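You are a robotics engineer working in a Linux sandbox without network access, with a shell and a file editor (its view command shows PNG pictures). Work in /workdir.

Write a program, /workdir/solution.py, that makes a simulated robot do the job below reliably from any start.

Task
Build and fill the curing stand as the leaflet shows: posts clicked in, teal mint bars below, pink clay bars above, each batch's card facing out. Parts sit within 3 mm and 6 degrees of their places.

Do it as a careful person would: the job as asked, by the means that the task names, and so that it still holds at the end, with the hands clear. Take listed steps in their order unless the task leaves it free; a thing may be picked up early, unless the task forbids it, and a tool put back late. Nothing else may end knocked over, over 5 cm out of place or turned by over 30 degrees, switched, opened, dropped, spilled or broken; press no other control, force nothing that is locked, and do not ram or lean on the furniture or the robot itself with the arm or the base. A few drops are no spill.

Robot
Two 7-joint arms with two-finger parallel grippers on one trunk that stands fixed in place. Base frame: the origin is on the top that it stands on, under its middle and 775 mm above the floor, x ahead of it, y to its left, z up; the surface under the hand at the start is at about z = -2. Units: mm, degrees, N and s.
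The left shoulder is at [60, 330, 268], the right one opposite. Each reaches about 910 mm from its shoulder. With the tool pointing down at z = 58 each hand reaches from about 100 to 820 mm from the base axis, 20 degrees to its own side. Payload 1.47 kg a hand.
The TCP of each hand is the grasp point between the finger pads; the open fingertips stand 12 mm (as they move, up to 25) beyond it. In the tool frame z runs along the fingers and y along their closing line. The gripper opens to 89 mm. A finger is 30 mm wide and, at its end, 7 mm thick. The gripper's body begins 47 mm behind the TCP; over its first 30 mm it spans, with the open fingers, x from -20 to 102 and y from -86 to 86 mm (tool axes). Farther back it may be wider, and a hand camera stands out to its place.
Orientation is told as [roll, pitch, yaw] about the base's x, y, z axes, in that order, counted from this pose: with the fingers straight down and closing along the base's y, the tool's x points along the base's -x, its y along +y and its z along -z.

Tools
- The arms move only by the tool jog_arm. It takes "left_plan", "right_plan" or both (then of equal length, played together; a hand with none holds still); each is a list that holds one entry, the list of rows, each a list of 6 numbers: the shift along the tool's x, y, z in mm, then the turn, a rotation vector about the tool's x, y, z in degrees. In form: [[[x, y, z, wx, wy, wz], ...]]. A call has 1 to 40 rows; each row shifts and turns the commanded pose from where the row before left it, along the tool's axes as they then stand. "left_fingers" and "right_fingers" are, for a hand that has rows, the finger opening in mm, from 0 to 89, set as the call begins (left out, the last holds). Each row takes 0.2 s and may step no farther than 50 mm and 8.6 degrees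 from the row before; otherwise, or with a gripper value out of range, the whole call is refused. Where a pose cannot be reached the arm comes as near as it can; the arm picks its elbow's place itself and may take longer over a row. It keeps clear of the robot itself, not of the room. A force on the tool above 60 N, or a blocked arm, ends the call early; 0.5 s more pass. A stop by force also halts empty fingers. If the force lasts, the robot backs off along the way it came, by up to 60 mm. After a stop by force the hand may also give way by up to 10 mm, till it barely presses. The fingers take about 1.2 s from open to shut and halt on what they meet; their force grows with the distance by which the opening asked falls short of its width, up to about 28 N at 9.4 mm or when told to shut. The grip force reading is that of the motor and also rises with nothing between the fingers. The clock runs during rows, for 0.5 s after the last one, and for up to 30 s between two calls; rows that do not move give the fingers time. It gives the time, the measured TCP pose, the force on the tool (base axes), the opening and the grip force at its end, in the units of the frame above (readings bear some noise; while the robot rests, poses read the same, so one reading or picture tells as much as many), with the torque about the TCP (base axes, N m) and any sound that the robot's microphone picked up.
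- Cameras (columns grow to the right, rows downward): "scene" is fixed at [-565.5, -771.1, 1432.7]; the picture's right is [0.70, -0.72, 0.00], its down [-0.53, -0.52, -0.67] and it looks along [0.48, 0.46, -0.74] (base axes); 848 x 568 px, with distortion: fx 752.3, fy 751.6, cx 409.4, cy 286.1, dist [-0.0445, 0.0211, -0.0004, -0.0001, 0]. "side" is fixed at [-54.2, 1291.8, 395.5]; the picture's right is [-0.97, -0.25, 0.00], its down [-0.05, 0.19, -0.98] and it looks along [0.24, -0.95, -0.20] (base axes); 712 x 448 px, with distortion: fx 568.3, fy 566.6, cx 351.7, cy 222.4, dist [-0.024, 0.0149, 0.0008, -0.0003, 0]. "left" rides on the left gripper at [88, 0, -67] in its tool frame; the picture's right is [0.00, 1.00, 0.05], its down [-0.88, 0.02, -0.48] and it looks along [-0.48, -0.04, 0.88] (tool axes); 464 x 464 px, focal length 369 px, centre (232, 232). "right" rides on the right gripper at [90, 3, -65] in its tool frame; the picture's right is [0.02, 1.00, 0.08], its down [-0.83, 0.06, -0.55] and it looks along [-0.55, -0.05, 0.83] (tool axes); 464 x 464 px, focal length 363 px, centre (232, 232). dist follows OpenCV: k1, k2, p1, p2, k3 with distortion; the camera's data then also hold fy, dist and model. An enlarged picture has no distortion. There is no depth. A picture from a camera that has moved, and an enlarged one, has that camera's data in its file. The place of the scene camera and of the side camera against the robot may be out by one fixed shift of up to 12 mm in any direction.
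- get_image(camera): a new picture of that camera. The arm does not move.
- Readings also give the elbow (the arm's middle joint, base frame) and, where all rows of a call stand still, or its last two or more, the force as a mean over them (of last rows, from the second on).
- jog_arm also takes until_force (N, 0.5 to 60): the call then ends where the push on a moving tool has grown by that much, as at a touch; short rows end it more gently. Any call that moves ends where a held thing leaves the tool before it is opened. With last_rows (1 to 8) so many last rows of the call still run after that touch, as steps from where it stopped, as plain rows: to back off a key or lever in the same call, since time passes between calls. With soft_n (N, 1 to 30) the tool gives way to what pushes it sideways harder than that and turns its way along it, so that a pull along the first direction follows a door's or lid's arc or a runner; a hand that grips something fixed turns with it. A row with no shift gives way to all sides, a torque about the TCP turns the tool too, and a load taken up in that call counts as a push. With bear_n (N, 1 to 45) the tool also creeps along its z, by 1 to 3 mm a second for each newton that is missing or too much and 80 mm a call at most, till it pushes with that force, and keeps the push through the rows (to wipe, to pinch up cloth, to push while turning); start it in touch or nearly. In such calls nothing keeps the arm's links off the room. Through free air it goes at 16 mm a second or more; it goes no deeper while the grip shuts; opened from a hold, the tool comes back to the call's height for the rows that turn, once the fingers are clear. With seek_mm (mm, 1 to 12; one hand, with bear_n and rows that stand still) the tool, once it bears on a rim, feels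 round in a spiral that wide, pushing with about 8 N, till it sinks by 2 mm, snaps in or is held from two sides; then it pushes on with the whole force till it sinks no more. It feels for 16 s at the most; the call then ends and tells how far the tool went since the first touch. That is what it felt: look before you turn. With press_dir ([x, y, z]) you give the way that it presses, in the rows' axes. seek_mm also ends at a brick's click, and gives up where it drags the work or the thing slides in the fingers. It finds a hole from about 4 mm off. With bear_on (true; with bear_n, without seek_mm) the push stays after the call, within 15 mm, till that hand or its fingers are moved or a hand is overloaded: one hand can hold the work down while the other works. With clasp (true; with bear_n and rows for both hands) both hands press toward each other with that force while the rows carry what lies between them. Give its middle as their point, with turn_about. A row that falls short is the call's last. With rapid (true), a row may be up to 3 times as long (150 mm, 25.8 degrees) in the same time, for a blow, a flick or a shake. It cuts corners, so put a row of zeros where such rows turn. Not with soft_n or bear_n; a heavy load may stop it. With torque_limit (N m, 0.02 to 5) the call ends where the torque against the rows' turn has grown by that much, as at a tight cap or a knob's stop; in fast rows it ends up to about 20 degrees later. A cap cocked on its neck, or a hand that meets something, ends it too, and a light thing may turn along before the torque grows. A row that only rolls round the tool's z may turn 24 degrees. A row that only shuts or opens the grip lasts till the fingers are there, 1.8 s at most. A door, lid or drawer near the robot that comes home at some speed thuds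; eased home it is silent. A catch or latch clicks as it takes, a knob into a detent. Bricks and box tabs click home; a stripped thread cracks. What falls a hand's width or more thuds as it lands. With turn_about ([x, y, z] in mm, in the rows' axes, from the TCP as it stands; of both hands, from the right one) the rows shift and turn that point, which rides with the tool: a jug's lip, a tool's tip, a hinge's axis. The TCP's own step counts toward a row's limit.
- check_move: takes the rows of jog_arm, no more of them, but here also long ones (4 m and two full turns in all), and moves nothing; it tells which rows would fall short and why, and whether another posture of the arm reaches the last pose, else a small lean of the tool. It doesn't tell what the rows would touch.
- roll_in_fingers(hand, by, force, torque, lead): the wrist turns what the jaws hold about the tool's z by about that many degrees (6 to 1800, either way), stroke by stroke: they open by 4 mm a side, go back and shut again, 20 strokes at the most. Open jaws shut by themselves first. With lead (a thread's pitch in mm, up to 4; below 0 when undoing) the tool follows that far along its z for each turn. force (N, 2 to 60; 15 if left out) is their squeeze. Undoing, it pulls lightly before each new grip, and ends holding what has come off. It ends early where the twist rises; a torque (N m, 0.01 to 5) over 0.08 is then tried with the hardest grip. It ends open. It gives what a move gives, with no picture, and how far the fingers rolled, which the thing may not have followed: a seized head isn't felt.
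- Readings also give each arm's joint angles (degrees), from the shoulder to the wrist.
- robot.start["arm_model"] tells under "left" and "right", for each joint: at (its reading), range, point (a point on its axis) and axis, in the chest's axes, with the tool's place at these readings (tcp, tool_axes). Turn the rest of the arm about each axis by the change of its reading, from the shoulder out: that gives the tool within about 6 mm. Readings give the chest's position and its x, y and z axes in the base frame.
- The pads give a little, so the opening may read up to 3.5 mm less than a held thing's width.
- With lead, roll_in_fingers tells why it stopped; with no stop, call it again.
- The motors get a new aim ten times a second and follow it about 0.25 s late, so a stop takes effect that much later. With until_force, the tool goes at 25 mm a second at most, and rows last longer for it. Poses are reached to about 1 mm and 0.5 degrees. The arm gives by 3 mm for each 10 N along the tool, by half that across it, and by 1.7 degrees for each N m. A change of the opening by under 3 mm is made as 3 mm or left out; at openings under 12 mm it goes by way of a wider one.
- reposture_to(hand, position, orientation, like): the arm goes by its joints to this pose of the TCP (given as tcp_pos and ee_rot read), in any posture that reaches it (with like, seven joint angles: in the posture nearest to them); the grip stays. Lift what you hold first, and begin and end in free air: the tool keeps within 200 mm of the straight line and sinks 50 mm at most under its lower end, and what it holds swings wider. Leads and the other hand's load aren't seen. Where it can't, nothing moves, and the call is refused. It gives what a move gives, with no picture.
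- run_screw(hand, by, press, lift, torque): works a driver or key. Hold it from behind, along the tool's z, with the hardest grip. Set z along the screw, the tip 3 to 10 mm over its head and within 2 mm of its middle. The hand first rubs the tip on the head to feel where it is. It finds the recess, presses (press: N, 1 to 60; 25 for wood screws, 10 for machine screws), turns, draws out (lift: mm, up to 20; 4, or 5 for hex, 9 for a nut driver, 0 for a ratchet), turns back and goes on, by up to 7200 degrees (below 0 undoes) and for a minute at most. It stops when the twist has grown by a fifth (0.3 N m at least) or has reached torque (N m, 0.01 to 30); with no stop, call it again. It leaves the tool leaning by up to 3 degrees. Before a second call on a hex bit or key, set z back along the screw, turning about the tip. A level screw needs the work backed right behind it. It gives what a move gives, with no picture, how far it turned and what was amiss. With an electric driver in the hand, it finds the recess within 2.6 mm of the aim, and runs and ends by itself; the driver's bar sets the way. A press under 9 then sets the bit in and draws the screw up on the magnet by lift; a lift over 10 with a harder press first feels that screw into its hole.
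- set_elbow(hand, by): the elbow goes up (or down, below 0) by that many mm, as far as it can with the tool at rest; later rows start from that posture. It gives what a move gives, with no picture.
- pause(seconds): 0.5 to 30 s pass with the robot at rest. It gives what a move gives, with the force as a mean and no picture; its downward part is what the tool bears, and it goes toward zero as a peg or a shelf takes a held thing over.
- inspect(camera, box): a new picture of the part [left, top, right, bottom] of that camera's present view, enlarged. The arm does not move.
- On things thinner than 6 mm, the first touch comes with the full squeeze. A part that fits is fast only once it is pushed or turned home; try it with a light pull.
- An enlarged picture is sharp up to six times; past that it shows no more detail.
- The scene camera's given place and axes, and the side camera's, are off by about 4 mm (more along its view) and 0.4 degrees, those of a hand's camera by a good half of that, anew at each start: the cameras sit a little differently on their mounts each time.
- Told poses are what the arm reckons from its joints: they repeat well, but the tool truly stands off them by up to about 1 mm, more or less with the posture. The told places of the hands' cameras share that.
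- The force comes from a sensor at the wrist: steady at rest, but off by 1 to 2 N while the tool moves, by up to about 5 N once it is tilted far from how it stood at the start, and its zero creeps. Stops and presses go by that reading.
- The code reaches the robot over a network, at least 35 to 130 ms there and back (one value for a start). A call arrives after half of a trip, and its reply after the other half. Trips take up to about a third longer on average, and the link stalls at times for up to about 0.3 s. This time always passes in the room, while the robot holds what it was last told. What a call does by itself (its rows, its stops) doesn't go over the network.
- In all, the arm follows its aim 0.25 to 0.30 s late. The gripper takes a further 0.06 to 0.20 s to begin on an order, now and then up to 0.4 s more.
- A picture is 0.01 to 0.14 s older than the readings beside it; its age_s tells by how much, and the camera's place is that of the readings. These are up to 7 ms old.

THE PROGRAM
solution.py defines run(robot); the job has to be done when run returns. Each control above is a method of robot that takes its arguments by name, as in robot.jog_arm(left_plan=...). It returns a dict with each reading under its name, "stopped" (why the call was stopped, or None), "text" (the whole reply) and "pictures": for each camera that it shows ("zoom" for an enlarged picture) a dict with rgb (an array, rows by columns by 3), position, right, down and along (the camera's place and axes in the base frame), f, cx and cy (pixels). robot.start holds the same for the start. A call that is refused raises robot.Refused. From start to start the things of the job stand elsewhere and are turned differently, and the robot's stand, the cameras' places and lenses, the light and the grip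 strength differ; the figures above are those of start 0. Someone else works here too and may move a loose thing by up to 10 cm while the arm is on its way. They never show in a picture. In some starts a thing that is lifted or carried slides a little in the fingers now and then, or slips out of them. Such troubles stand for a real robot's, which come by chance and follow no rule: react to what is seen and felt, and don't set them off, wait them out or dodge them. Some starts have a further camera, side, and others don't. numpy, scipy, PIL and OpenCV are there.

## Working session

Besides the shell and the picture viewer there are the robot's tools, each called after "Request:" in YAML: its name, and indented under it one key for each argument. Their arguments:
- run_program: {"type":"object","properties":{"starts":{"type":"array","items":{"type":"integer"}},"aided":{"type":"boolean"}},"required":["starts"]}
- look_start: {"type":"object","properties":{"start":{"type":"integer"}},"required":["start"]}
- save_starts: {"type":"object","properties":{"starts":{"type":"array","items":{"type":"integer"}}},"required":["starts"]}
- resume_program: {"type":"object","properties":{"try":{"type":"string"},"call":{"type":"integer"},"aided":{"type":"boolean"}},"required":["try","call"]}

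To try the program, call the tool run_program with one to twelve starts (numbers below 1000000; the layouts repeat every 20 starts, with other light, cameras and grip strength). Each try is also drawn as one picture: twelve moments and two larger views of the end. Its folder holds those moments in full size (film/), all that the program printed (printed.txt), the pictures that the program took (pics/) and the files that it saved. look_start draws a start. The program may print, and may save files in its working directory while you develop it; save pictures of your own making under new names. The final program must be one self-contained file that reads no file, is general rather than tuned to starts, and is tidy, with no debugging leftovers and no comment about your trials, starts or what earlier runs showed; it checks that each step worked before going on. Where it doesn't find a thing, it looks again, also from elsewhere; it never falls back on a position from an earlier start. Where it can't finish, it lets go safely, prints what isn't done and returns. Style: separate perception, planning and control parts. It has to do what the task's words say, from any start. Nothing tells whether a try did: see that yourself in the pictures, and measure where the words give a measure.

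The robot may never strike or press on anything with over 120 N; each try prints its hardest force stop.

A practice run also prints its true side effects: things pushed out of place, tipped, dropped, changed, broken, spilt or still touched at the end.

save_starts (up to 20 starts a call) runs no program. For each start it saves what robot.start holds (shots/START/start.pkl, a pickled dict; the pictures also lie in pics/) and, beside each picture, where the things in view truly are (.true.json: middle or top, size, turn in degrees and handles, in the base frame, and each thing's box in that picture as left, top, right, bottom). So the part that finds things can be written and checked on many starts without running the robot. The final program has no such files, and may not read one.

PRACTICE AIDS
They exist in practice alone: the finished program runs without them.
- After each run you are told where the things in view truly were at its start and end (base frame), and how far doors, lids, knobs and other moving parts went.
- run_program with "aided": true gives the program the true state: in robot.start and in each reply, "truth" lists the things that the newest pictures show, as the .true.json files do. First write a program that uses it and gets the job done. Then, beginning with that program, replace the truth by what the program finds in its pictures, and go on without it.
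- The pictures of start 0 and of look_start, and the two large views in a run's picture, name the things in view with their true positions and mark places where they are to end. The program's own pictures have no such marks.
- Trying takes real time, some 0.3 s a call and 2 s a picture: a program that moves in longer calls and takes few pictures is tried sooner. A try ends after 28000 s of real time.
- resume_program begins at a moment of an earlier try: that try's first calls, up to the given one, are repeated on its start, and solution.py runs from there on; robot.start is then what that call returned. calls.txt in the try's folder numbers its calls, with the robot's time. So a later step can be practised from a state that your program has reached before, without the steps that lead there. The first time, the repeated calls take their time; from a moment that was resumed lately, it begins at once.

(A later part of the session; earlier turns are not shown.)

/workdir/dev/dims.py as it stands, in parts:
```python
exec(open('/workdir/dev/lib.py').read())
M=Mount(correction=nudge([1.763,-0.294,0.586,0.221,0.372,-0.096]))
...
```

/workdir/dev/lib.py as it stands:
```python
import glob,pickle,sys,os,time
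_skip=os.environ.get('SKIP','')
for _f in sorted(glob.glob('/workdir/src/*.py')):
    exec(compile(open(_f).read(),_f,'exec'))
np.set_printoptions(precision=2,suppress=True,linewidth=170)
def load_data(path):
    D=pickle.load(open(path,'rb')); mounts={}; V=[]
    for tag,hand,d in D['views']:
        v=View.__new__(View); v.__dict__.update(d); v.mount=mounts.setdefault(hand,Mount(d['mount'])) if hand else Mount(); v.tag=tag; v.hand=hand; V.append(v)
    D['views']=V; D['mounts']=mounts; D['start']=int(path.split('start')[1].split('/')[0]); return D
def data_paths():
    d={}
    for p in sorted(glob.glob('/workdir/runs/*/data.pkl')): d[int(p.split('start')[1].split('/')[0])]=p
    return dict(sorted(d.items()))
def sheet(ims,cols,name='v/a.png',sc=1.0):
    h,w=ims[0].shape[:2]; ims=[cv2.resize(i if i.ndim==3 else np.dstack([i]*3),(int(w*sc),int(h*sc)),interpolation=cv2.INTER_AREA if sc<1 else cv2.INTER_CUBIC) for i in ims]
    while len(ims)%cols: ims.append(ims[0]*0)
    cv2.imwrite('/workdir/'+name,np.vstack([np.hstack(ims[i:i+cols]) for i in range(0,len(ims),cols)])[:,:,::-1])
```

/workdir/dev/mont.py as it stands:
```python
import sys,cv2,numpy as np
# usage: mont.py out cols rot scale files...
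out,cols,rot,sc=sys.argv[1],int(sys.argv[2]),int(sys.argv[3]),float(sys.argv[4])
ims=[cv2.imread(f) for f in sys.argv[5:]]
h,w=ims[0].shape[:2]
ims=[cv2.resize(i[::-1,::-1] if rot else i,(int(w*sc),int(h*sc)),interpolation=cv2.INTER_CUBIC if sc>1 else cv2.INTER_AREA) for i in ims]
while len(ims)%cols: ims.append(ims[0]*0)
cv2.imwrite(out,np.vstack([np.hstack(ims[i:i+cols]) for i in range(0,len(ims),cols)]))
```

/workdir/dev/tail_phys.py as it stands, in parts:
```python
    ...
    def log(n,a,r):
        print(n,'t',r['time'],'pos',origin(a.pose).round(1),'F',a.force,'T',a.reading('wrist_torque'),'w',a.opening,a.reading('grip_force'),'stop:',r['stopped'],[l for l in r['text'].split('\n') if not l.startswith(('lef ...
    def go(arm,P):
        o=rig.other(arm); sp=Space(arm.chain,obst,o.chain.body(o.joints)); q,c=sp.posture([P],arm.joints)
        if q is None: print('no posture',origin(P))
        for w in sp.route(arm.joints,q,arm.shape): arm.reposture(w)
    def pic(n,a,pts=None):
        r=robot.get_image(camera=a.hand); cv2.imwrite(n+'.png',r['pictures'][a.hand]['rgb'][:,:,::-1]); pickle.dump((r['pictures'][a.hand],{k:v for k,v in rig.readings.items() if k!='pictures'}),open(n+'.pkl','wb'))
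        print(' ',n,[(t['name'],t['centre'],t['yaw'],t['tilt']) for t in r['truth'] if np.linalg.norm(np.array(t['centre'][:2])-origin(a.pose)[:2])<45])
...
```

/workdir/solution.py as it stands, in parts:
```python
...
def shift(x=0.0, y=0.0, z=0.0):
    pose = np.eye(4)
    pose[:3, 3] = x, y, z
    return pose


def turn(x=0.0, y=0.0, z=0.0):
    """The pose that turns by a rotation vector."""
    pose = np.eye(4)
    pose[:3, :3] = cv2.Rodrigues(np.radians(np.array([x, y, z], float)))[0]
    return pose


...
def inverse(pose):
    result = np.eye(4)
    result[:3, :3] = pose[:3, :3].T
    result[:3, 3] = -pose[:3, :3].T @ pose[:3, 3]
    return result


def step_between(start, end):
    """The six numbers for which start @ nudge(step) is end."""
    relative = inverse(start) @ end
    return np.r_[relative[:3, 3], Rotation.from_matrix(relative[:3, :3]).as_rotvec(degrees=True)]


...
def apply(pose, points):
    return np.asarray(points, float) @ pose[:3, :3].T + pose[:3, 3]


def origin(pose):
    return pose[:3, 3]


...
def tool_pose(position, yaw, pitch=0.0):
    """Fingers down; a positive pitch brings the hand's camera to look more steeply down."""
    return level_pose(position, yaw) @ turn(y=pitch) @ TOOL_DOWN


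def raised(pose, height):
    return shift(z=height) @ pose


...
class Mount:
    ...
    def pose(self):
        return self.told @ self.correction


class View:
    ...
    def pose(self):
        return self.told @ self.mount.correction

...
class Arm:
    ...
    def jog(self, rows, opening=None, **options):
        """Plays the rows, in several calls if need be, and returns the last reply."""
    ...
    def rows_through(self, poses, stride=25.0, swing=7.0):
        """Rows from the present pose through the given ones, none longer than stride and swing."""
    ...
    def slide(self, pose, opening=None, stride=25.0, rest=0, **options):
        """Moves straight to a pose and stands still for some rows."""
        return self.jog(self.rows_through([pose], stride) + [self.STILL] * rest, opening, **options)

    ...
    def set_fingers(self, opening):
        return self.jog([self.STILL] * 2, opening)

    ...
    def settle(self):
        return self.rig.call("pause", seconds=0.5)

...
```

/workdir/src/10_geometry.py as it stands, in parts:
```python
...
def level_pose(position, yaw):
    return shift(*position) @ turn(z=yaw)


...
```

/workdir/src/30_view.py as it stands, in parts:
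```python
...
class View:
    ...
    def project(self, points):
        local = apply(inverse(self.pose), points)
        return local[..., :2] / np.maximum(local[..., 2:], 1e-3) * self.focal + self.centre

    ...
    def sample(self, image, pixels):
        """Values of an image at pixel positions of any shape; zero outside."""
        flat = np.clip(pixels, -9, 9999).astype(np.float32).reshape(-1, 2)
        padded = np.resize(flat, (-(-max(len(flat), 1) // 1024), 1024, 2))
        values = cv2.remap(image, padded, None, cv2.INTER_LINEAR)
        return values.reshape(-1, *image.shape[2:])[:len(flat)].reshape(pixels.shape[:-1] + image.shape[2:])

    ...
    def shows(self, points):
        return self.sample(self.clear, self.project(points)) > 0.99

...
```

View /workdir/v/a.png

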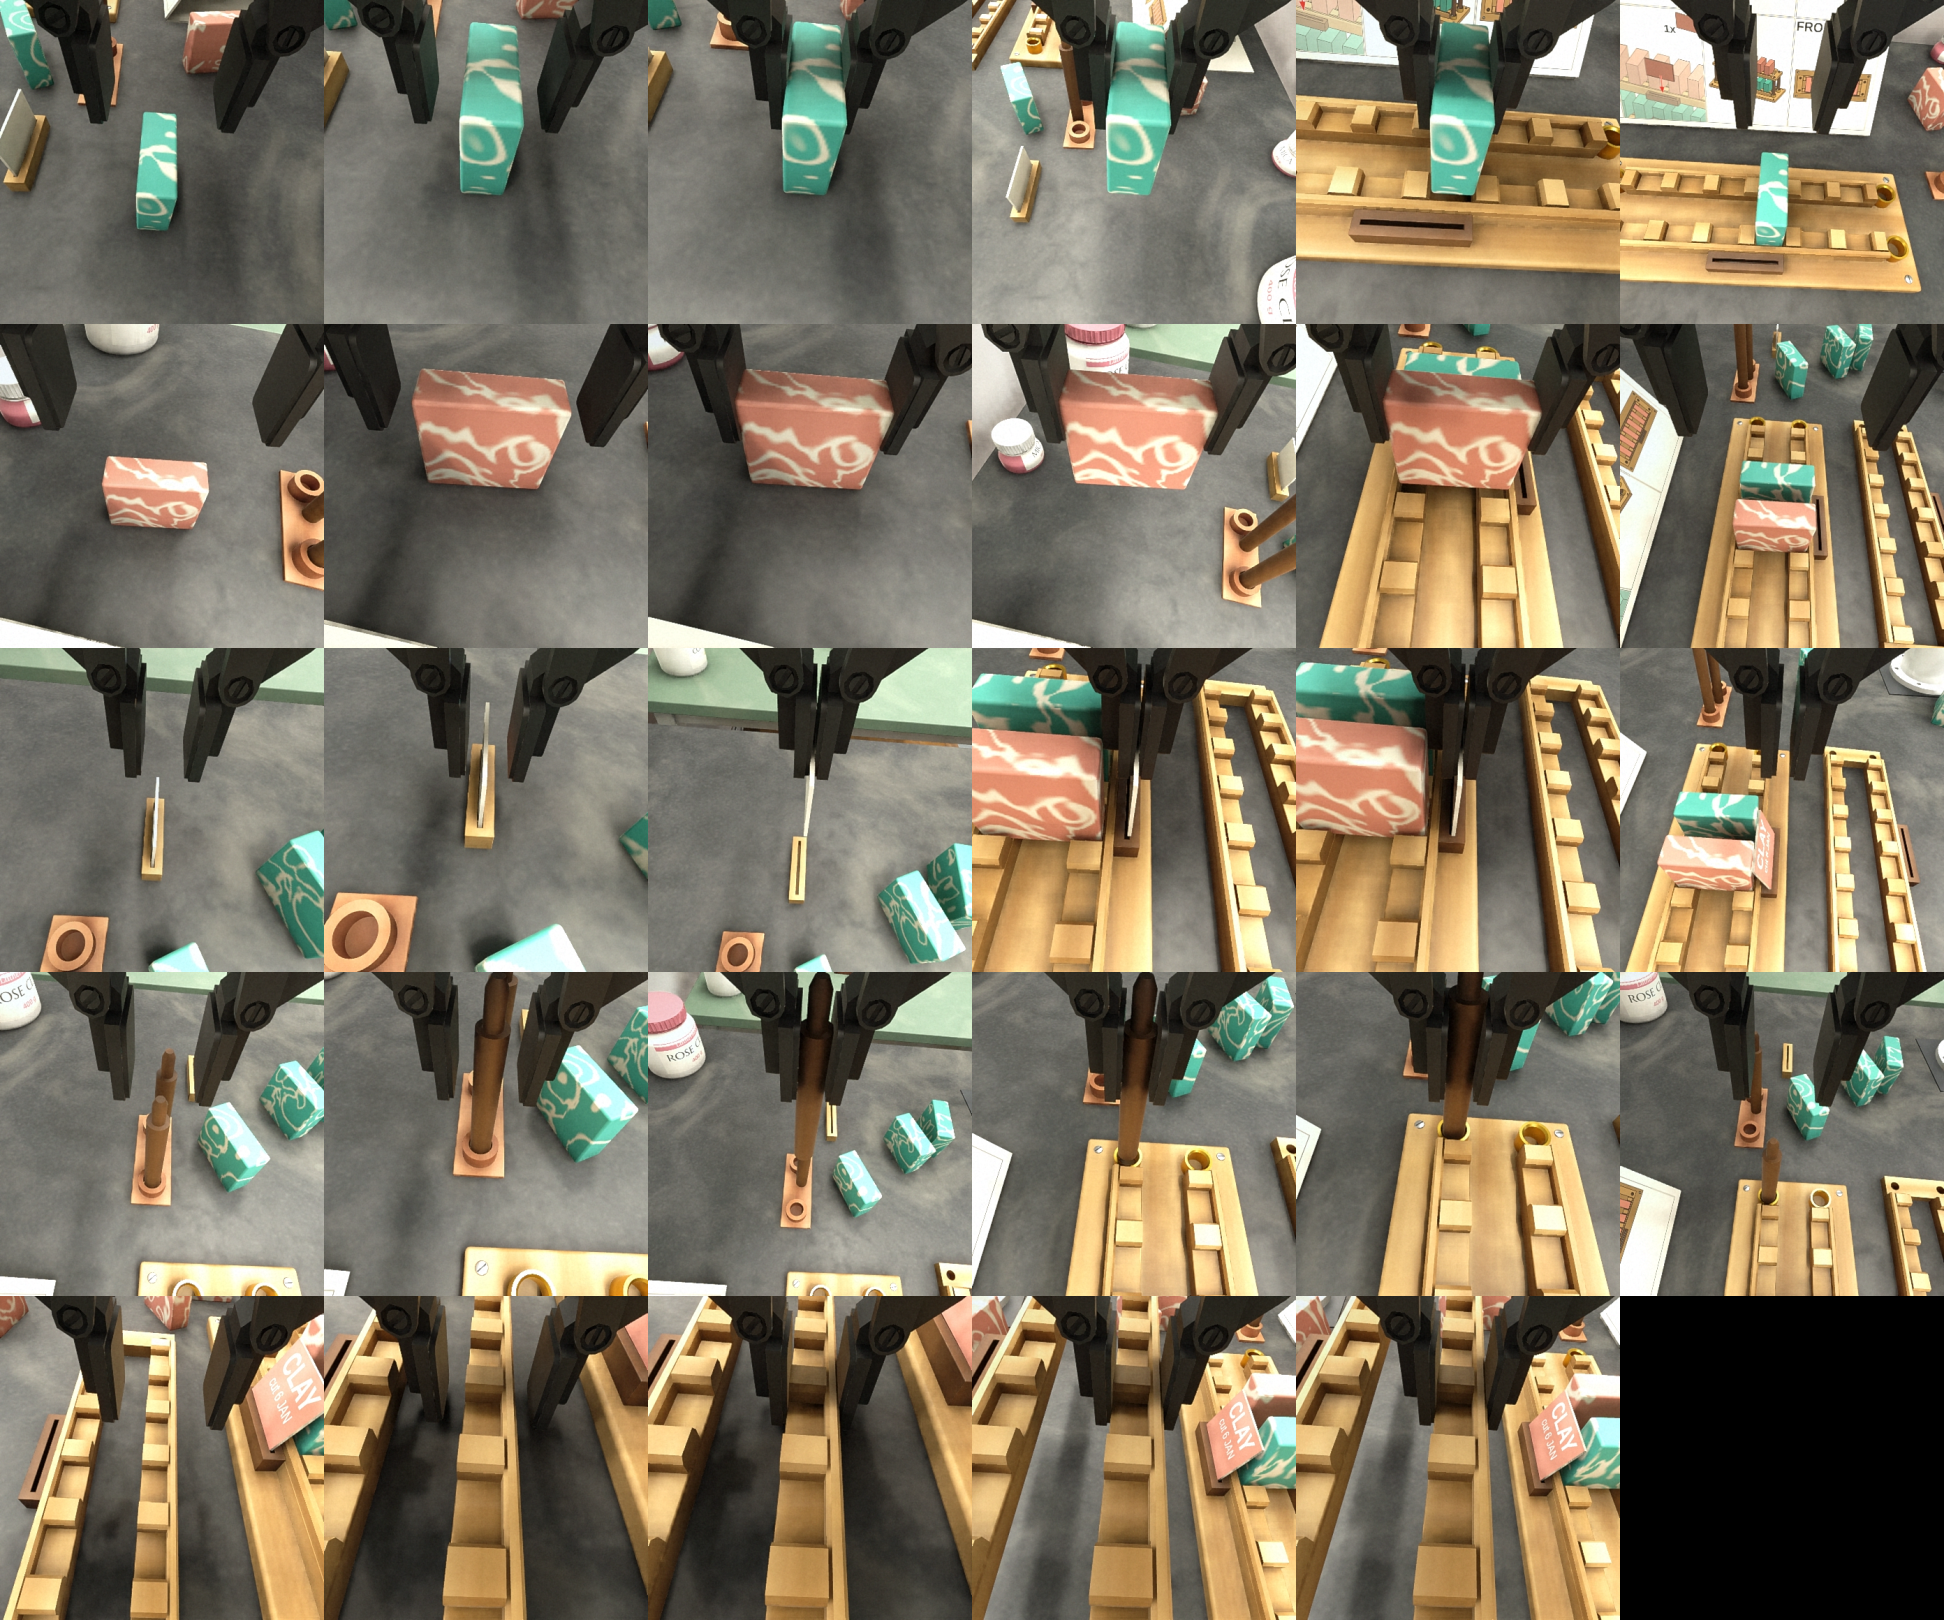

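```bash
cd /workdir && cut -c1-140 runs/010_start0/calls.txt | sed -n 36,58p; python - <<'E'
s=open('dev/tail_phys.py').read()
head=s[:s.index("    go(L,")]
open('dev/phys_head.py','w').write(head)
open('dev/tail_phys2.py','w').write(head+'''
    a=R
    def err(P): return step_between(P,a.pose).round(2)
    P=tool_pose(at(0,-50,60)+[0,0,12],-92.89)
    rng=np.random.default_rng(0)
    for mode in ('plain','bob','wiggle'):
        for trial in range(3):
            H=shift(*rng.uniform(-15,15,2),70)@P; a.slide(raised(H,25)); a.slide(H,stride=8,rest=1); print(mode,err(H))
            for i in range(5):
                if mode=='plain': a.slide(H)
                elif mode=='bob': a.jog(a.rows_through([raised(H,4),H],2.5))
                else:
                    w=[H@shift(s*m,s*m,0) for m,s in zip((2,1.6,1.2,.9,.6,.3),(1,-1)*3)]
                    a.jog(a.rows_through(w+[H]))
                print('    ',err(H))
    a.slide(raised(P,60)); a.slide(raised(P,22))
    # corner first: low corner at tool -x (far from the camera)
    corner=shift(-27,0,12+43)   # in tool frame
    def tilted(depth,along,tilt): return raised(P,10.25-depth)@corner@shift(x=along)@turn(y=tilt)@inverse(corner)
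    H=tilted(-2.5,2.5,6); print('other corner z',apply(H,[27,0,55]),apply(H,[-27,0,55]))
    for i in range(4): a.slide(H,stride=4); print(err(H))
    pic('c0',a)
    log('dip',a,a.slide(tilted(3.5,2.5,6),stride=1.5,until_force=3)); pic('c1',a)
    log('side',a,a.slide(tilted(3.5,-.9,6),stride=1.5,rest=2)); 
    log('level',a,a.jog(a.rows_through([tilted(4,-.9,0)],1.5,1.5)+[a.STILL]*2)); pic('c2',a)
    log('down',a,a.slide(tilted(11.5,0,0),stride=2,until_force=5)); log('rest',a,a.settle())
    B=shift(0,0,50); C=a.pose
    for t in (2,4,6,8): log('lean%d'%t,a,a.slide(C@B@turn(x=t)@inverse(B) if apply(inverse(S),origin(C@B@turn(x=t)@inverse(B)))[1]<-45 else C@B@turn(x=-t)@inverse(B),rest=2))
    log('open',a,a.set_fingers(6)); a.slide(a.pose@shift(z=-100)); pic('c3',a)
    print(' '*3000)
''')
E
cat src/*.py dev/tail_phys2.py > solution.py
```

```text
36 57.6 s reposture_to
37 59.2 s jog_arm
38 59.3 s get_image
39 62.3 s jog_arm
40 62.4 s get_image
41 63.9 s jog_arm
42 64.0 s get_image
43 67.0 s jog_arm
44 67.1 s get_image
45 69.6 s reposture_to
46 72.1 s jog_arm
47 72.2 s get_image
48 73.8 s jog_arm
49 74.9 s pause
50 74.9 s get_image
51 76.4 s jog_arm
52 78.0 s jog_arm
53 78.1 s get_image
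54 80.2 s reposture_to
55 82.4 s jog_arm
56 82.4 s get_image
57 84.6 s jog_arm
58 84.7 s get_image
```

Request:
resume_program:
  try: "010_start0"
  call: 45
  aided: true

```text
start 0: the program crashed; ended at 70 s after 0 calls; force stops 0; side effects: cs card clay is still touched; picture: runs/011_start0/film.png
truly, at the start (base frame, mm): upper shelf middle [241.0, 34.0, 9.0], turned -95.0 degrees; mint soap bar middle [480.0, -347.0, 27.0], turned -5.0 degrees; mint soap bar middle [283.0, -261.0, 27.0], turned -161.0 degrees; mint soap bar middle [186.0, 390.0, 27.0], turned -25.0 degrees; mint soap bar middle [236.0, -287.0, 27.0], turned 170.0 degrees; mint soap bar middle [66.0, -215.0, 27.0], turned 153.0 degrees; mint soap bar middle [363.0, -201.0, 27.0], turned -158.0 degrees; mint card middle [418.0, 413.0, 24.0], turned -93.0 degrees; clay soap bar middle [204.0, 272.0, 27.0], turned -112.0 degrees; clay soap bar middle [347.0, 281.0, 27.0], turned 88.0 degrees; clay soap bar middle [477.0, 421.0, 27.0], turned 7.0 degrees; clay soap bar middle [552.0, -190.0, 27.0], turned -82.0 degrees; clay soap bar middle [128.0, 204.0, 27.0], turned 163.0 degrees; clay soap bar middle [294.0, 235.0, 27.0], turned -155.0 degrees; clay card middle [381.0, -312.0, 24.0], turned -93.0 degrees; shelf post middle [456.0, 270.0, 64.0], turned -93.0 degrees
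truly, at the end (base frame, mm): upper shelf middle [241.0, 34.0, 9.0], turned -95.0 degrees; mint soap bar middle [388.0, 31.0, 53.0], turned -93.0 degrees; mint soap bar middle [283.0, -261.0, 27.0], turned -161.0 degrees; mint soap bar middle [186.0, 390.0, 27.0], turned -25.0 degrees; mint soap bar middle [236.0, -287.0, 27.0], turned 170.0 degrees; mint soap bar middle [66.0, -215.0, 27.0], turned 153.0 degrees; mint soap bar middle [363.0, -201.0, 27.0], turned -158.0 degrees; mint card middle [418.0, 413.0, 24.0], turned -93.0 degrees; clay soap bar middle [204.0, 272.0, 27.0], turned -112.0 degrees; clay soap bar middle [347.0, 281.0, 27.0], turned 88.0 degrees; clay soap bar middle [477.0, 421.0, 27.0], turned 7.0 degrees; clay soap bar middle [391.0, 70.0, 53.0], turned -93.0 degrees; clay soap bar middle [128.0, 204.0, 27.0], turned 163.0 degrees; clay soap bar middle [294.0, 235.0, 27.0], turned -155.0 degrees; clay card middle [345.0, 53.0, 148.0], turned -93.0 degrees; shelf post middle [456.0, 270.0, 64.0], turned -93.0 degrees
Traceback (most recent call last):
  File "solution.py", line 683, in run
    rig=Rig(robot); L,R=rig.arms; SC=np.array([.9,.9,1.025]); S=level_pose([389.01,50.61,-1.4],-92.89)
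  File "solution.py", line 561, in __init__
    self.arms = [Arm(self, hand) for hand in HANDS]
                 ~~~^^^^^^^^^^^^
  File "solution.py", line 589, in __init__
    picture = start["pictures"][hand]
              ~~~~~~~~~~~~~~~~~^^^^^^
KeyError: 'left'
```

```bash
cd /workdir && python - <<'E'
s=open('src/60_arm.py').read()
s=s.replace('picture = start["pictures"][hand]','picture = rig.robot.get_image(camera=hand)["pictures"][hand]')
open('src/60_arm.py','w').write(s)
E
cat src/*.py dev/tail_phys2.py > solution.py
```

```text
(no output)
```

Request:
resume_program:
  try: "010_start0"
  call: 45
  aided: true

```text
start 0: the program ran to its end; ended at 176 s after 86 calls; force stops 0; side effects: none; picture: runs/012_start0/film.png
truly, at the start (base frame, mm): upper shelf middle [241.0, 34.0, 9.0], turned -95.0 degrees; mint soap bar middle [480.0, -347.0, 27.0], turned -5.0 degrees; mint soap bar middle [283.0, -261.0, 27.0], turned -161.0 degrees; mint soap bar middle [186.0, 390.0, 27.0], turned -25.0 degrees; mint soap bar middle [236.0, -287.0, 27.0], turned 170.0 degrees; mint soap bar middle [66.0, -215.0, 27.0], turned 153.0 degrees; mint soap bar middle [363.0, -201.0, 27.0], turned -158.0 degrees; mint card middle [418.0, 413.0, 24.0], turned -93.0 degrees; clay soap bar middle [204.0, 272.0, 27.0], turned -112.0 degrees; clay soap bar middle [347.0, 281.0, 27.0], turned 88.0 degrees; clay soap bar middle [477.0, 421.0, 27.0], turned 7.0 degrees; clay soap bar middle [552.0, -190.0, 27.0], turned -82.0 degrees; clay soap bar middle [128.0, 204.0, 27.0], turned 163.0 degrees; clay soap bar middle [294.0, 235.0, 27.0], turned -155.0 degrees; clay card middle [381.0, -312.0, 24.0], turned -93.0 degrees; shelf post middle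 [456.0, 270.0, 64.0], turned -93.0 degrees
truly, at the end (base frame, mm): upper shelf middle [241.0, 34.0, 9.0], turned -95.0 degrees; mint soap bar middle [389.0, 30.0, 53.0], turned -93.0 degrees; mint soap bar middle [283.0, -261.0, 27.0], turned -161.0 degrees; mint soap bar middle [186.0, 390.0, 27.0], turned -25.0 degrees; mint soap bar middle [236.0, -287.0, 27.0], turned 170.0 degrees; mint soap bar middle [66.0, -215.0, 27.0], turned 153.0 degrees; mint soap bar middle [363.0, -201.0, 27.0], turned -158.0 degrees; mint card middle [418.0, 413.0, 24.0], turned -93.0 degrees; clay soap bar middle [204.0, 272.0, 27.0], turned -112.0 degrees; clay soap bar middle [347.0, 281.0, 27.0], turned 88.0 degrees; clay soap bar middle [477.0, 421.0, 27.0], turned 7.0 degrees; clay soap bar middle [391.0, 70.0, 53.0], turned -93.0 degrees; clay soap bar middle [128.0, 204.0, 27.0], turned 163.0 degrees; clay soap bar middle [294.0, 235.0, 27.0], turned -155.0 degrees; clay card middle [343.0, 54.0, 38.0], turned -93.0 degrees; shelf post middle [456.0, 270.0, 64.0], turned -93.0 degrees
```

```bash
cd /workdir && R=runs/012_start0 && cut -c1-200 $R/printed.txt | head -90; python dev/mont.py v/a.png 4 1 1 $R/c?.png
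```

```text
plain [-0.48 -0.15 -0.1  -0.3   0.2  -0.49]
     [ 0.25  0.51 -0.1   0.1  -0.2   0.01]
     [ 0.08 -0.98  0.2   0.1  -0.1   0.01]
     [ 0.16  0.72  0.   -0.3   0.2   0.01]
     [-0.77  0.06  0.    0.5   0.2   0.01]
     [ 1.23 -0.04 -0.1   0.1  -0.2   0.01]
plain [ 0.03  0.1  -0.9  -0.2   0.2   0.01]
     [ 0.6  -0.53 -0.1   0.1  -0.2   0.01]
     [-0.06  0.31  0.1   0.1  -0.2   0.11]
     [ 0.04  0.2   0.   -0.2   0.2   0.11]
     [-0.27  0.02  0.1   0.1  -0.2   0.11]
     [ 0.04  0.2   0.1   0.1  -0.2   0.11]
plain [ 0.15  0.13 -0.7   0.2   0.5  -0.49]
     [ 0.15  0.23  0.6   0.2  -0.2   0.11]
     [-0.59 -0.64 -0.7  -0.2   0.2   0.11]
     [-0.05  0.14  0.6  -0.2   0.2   0.11]
     [ 0.15  0.13 -0.3   0.1  -0.2   0.11]
     [ 0.25  0.22 -0.4   0.1  -0.2  -0.39]
bob [-1.01  1.09  0.   -0.2   0.1   0.11]
     [ 0.91 -0.61 -0.2   0.2  -0.3   0.11]
     [-0.85  0.28  0.5  -0.1   0.   -0.49]
     [ 0.04  0.13 -0.4   0.2   0.4   0.01]
     [ 0.32 -0.38  0.    0.2  -0.3   0.01]
     [-0.24  0.45 -0.3  -0.1  -0.    0.01]
bob [ 0.16 -0.08  0.   -0.2  -0.    0.01]
     [ 0.11  0.72 -0.2   0.2   0.3   0.01]
     [-0.27 -0.86  0.3   0.2  -0.4   0.01]
     [ 0.2   0.51 -0.2  -0.1  -0.    0.01]
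     [ 0.56 -0.1  -0.3  -0.1  -0.    0.01]
     [-0.55 -0.35 -0.2  -0.1  -0.    0.01]
bob [ 0.45  0.23 -0.4  -0.1  -0.1  -0.19]
     [ 0.34  0.04  0.1  -0.1  -0.1  -0.19]
     [-0.26  0.07 -0.3   0.2   0.    0.11]
     [0.16 0.35 0.7  0.2  0.   0.11]
     [-0.28 -0.33 -0.2  -0.6   0.1   0.11]
     [-0.05  0.26 -0.3   0.2   0.    0.11]
wiggle [ 0.33  0.29 -0.3  -0.2   0.3   0.11]
     [0.13 0.3  0.1  0.2  0.   0.11]
     [-0.1  -0.18 -0.2  -0.2  -0.4  -0.39]
     [0.52 0.18 0.1  0.2  0.   0.11]
     [-0.21 -0.38 -0.2  -0.1   0.3   0.11]
     [ 0.22  0.2   0.2   0.2  -0.1   0.11]
wiggle [ 0.17  0.43  0.5  -0.2  -0.1  -0.09]
     [ 0.16  0.14 -0.2   0.2   0.2  -0.09]
     [ 0.06  0.14  0.   -0.2  -0.1  -0.09]
     [-0.15 -0.05 -0.1   0.1   0.1   0.21]
     [-0.15 -0.05  0.3   0.1   0.1   0.21]
     [ 0.07  0.34 -0.2   0.1   0.1  -0.29]
wiggle [-0.12  0.04  0.8   0.2  -0.   -0.29]
     [-0.01  0.34 -0.4   0.2   0.    0.21]
     [-0.04 -0.36  0.3  -0.3  -0.    0.01]
     [ 0.05 -0.47 -0.2  -0.3  -0.    0.01]
     [-0.19  0.75 -0.4   0.5   0.    0.01]
     [ 0.46 -0.29  0.7  -0.3  -0.    0.01]
other corner z [345.53966712  82.045878    35.49453702] [342.83197582  28.40999813  29.85      ]
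[ 0.11 -0.    0.08  0.2  -0.1   0.01]
[ 0.02  0.   -0.03 -0.2   0.2   0.01]
[ 0.01  0.    0.07  0.2  -0.1   0.01]
[ 0.01  0.    0.07  0.2  -0.1   0.01]
  c0 [('clay card', [344.0, 54.0, 54.0], -93.0, 6)]
dip t 161.2 pos [344.   50.1  81.5] F [-0.4 -0.3  0.2] T [0.05 0.01 0.  ] w 1.7 24.8 stop: None [] 
  c1 [('clay card', [344.0, 55.0, 48.0], -93.0, 6)]
side t 162.8 pos [343.6  45.8  80.8] F [-0.1 -0.2  0.1] T [ 0.05 -0.01  0.  ] w 1.7 24.5 stop: None [] 
level t 164.8 pos [344.   51.7  78.6] F [-0.6  0.   0.2] T [ 0.02 -0.06  0.  ] w 1.7 24.8 stop: None [] 
  c2 [('clay card', [344.0, 52.0, 45.0], -93.0, 0)]
down t 166.6 pos [344.3  52.7  72.1] F [-0.1 -0.8  0.2] T [ 0.07 -0.02  0.  ] w 1.7 23.9 stop: stopped in row 4 (right hand): the force on the tool changed by as much as was asked; the commanded pose 
rest t 167.6 pos [344.3  52.7  72.1] F [ 0.  -0.8  0.3] T [0.07 0.   0.  ] w 1.7 24.6 stop: None [] 
lean2 t 168.8 pos [342.6  52.7  71.9] F [ 1.9 -2.   0.8] T [ 0.   -0.1   0.02] w 1.7 24.6 stop: None [] 
lean4 t 170.0 pos [340.7  52.8  71.9] F [ 1.7 -2.1  0.3] T [-0.02 -0.12  0.  ] w 1.7 24.8 stop: None [] 
lean6 t 171.2 pos [339.5  53.3  72.3] F [ 1.9 -2.5  0.5] T [-0.02 -0.15  0.01] w 1.7 24.9 stop: None [] 
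lean8 t 172.3 pos [338.7  52.8  71.9] F [ 3.8 -2.3  2.2] T [-0.03  0.07 -0.08] w 2.0 24.2 stop: None [] 
open t 174.2 pos [338.6  53.   71.9] F [-0.1 -0.5  0.1] T [ 0.07 -0.02  0.01] w 6.1 0.0 stop: None [] 
  c3 [('clay card', [343.0, 54.0, 38.0], -93.0, 6)]
                                                                                                                                                                                                        
```

```bash
cd /workdir
cat > /tmp/a.py <<'E'
exec(open('/workdir/dev/lib.py').read())
import matplotlib; matplotlib.use('Agg')
E
python /tmp/a.py; cat > /tmp/a.py <<'E'
exec(open('/workdir/dev/lib.py').read())
P=data_paths(); from collections import defaultdict
C=defaultdict(list); rng=np.random.default_rng(0)
for s,p in P.items():
    D=load_data(p); T=D['truth']; sh=[t for t in T if t['name']=='upper shelf'][0]; sxy=sh['size'][0]/326; S=D['S']@shift(y=-11.4*sxy)
    cards=[apply(inverse(S),t['centre'])/sxy for t in T if 'card' in t['name']]; posts=[apply(inverse(S),t['centre'])/sxy for t in T if 'post' in t['name']]
    print(s,round(sxy,3),np.round(cards)[:,:2].tolist(),np.round(posts)[:,:2].tolist() if posts else '')
    for v in D['views']:
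        if v.tag not in('first','survey','cal'): continue
        im=cv2.GaussianBlur(v.rgb,(0,0),.8).astype(np.float32)+6; lg=np.log(im); ch=np.dstack([lg[...,0]-lg[...,1],lg[...,1]-lg[...,2]])
        ok=v.clear>0; c=ch[ok]; g=np.zeros(2)
        for r in (.3,.15,.1): m=np.linalg.norm(c-g,axis=1)<r; g=np.median(c[m],0)
        lum=lg.mean(2); F=np.dstack([ch-g,lum-np.percentile(lum[ok][m],30)]).astype(np.float32)
        def add(n,pts):
            pts=pts[v.shows(pts)]
            if len(pts): C[n].append(v.sample(F,v.project(pts)))
        for t in T:
            B=level_pose(t['centre'],t['yaw'])
            if 'bar' in t['name'] and t['tilt']==0: add(t['name'],apply(B,rng.uniform(-.4,.4,(30,3))*t['size']))
            if 'post' in t['name']: add('post',apply(B,rng.uniform(-.25,.25,(60,3))*t['size']))
        add('wood',apply(S,rng.uniform(-1,1,(150,3))*[130*sxy,38*sxy,0]+[0,0,20]))
        add('table',apply(S,rng.uniform(-1,1,(150,3))*[400,300,0]+[0,-200,0]))
        for e in (-1,1): add('plate',apply(S,(rng.uniform(-1,1,(30,3))*[45,1,0]+[282*e,45,4])*sxy))
ims=[]
for a,b in ((0,1),(3,2)):
  for n in C:
    X=np.concatenate(C[n]); X=np.c_[X,np.hypot(X[:,0],X[:,1])]
    H=np.histogram2d(X[:,b],X[:,a],150,[[-1.2,1.8] if b==2 else [-.5,1],[-1.5,1.5] if 'mint' in n else [-.5,1]])[0][::-1]
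    im=cv2.applyColorMap(cv2.resize((np.log1p(H)/np.log1p(H.max())*255).astype(np.uint8),(300,300),interpolation=0),cv2.COLORMAP_INFERNO)[:,:,::-1].copy()
    for k in range(0,300,20): im[k,::4]=90; im[::4,k]=90
    im[200 if b==1 else 180]=160; im[:,150 if 'mint' in n else 100]=160
    cv2.putText(im,n,(5,15),0,.5,(255,255,255)); ims.append(im)
sheet(ims,len(C))
E
python /tmp/a.py
```

```text
0 0.899 [[-404.0, 11.0], [404.0, 12.0]] [[-247.0, 61.0]]
1 1.028 [[-408.0, 12.0], [408.0, 11.0]] [[-250.0, 53.0]]
2 1.012 [[-390.0, 14.0], [390.0, 8.0]] [[-259.0, 68.0]]
3 0.954 [[-416.0, 8.0], [416.0, 14.0]] [[-256.0, 56.0]]
4 0.865 [[-438.0, 15.0], [438.0, 8.0]] [[-271.0, 61.0]]
5 0.923 [[-415.0, 14.0], [415.0, 9.0]] [[-255.0, 60.0]]
6 0.908 [[-428.0, 10.0], [428.0, 13.0]] [[-265.0, 61.0], [-335.0, 61.0]]
7 1.0 [[-432.0, 14.0], [432.0, 9.0]] [[-267.0, 61.0]]
8 1.043 [[-394.0, 9.0], [394.0, 14.0]] [[-264.0, 53.0]]
9 1.049 [[-409.0, 13.0], [409.0, 10.0]] [[-251.0, 58.0]]
10 1.037 [[-414.0, 12.0], [414.0, 11.0]] [[-255.0, 61.0]]
11 1.018 [[-423.0, 9.0], [423.0, 13.0]] [[-287.0, 42.0]]
12 0.936 [[-412.0, 8.0], [412.0, 15.0]] [[-254.0, 55.0]]
13 0.969 [[-398.0, 10.0], [398.0, 13.0]] [[-243.0, 62.0]]
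14 0.991 [[-373.0, 14.0], [373.0, 9.0]] [[-225.0, 55.0], [-295.0, 56.0]]
15 0.988 [[-423.0, 10.0], [423.0, 13.0]] [[-261.0, 61.0], [-331.0, 61.0]]
16 1.034 [[-407.0, 15.0], [407.0, 8.0]] [[-249.0, 59.0]]
17 0.988 [[-419.0, 11.0], [419.0, 12.0]] [[-258.0, 59.0]]
18 1.003 [[-414.0, 10.0], [414.0, 13.0]] [[-255.0, 62.0]]
19 0.988 [[-417.0, 10.0], [417.0, 12.0]] [[-258.0, 60.0]]
34 0.991 [[-373.0, 14.0], [373.0, 9.0]] [[-225.0, 55.0]]Traceback (most recent call last):
  File "/tmp/a.py", line 2, in <module>
    import matplotlib; matplotlib.use('Agg')
    ^^^^^^^^^^^^^^^^^
ModuleNotFoundError: No module named 'matplotlib'
```

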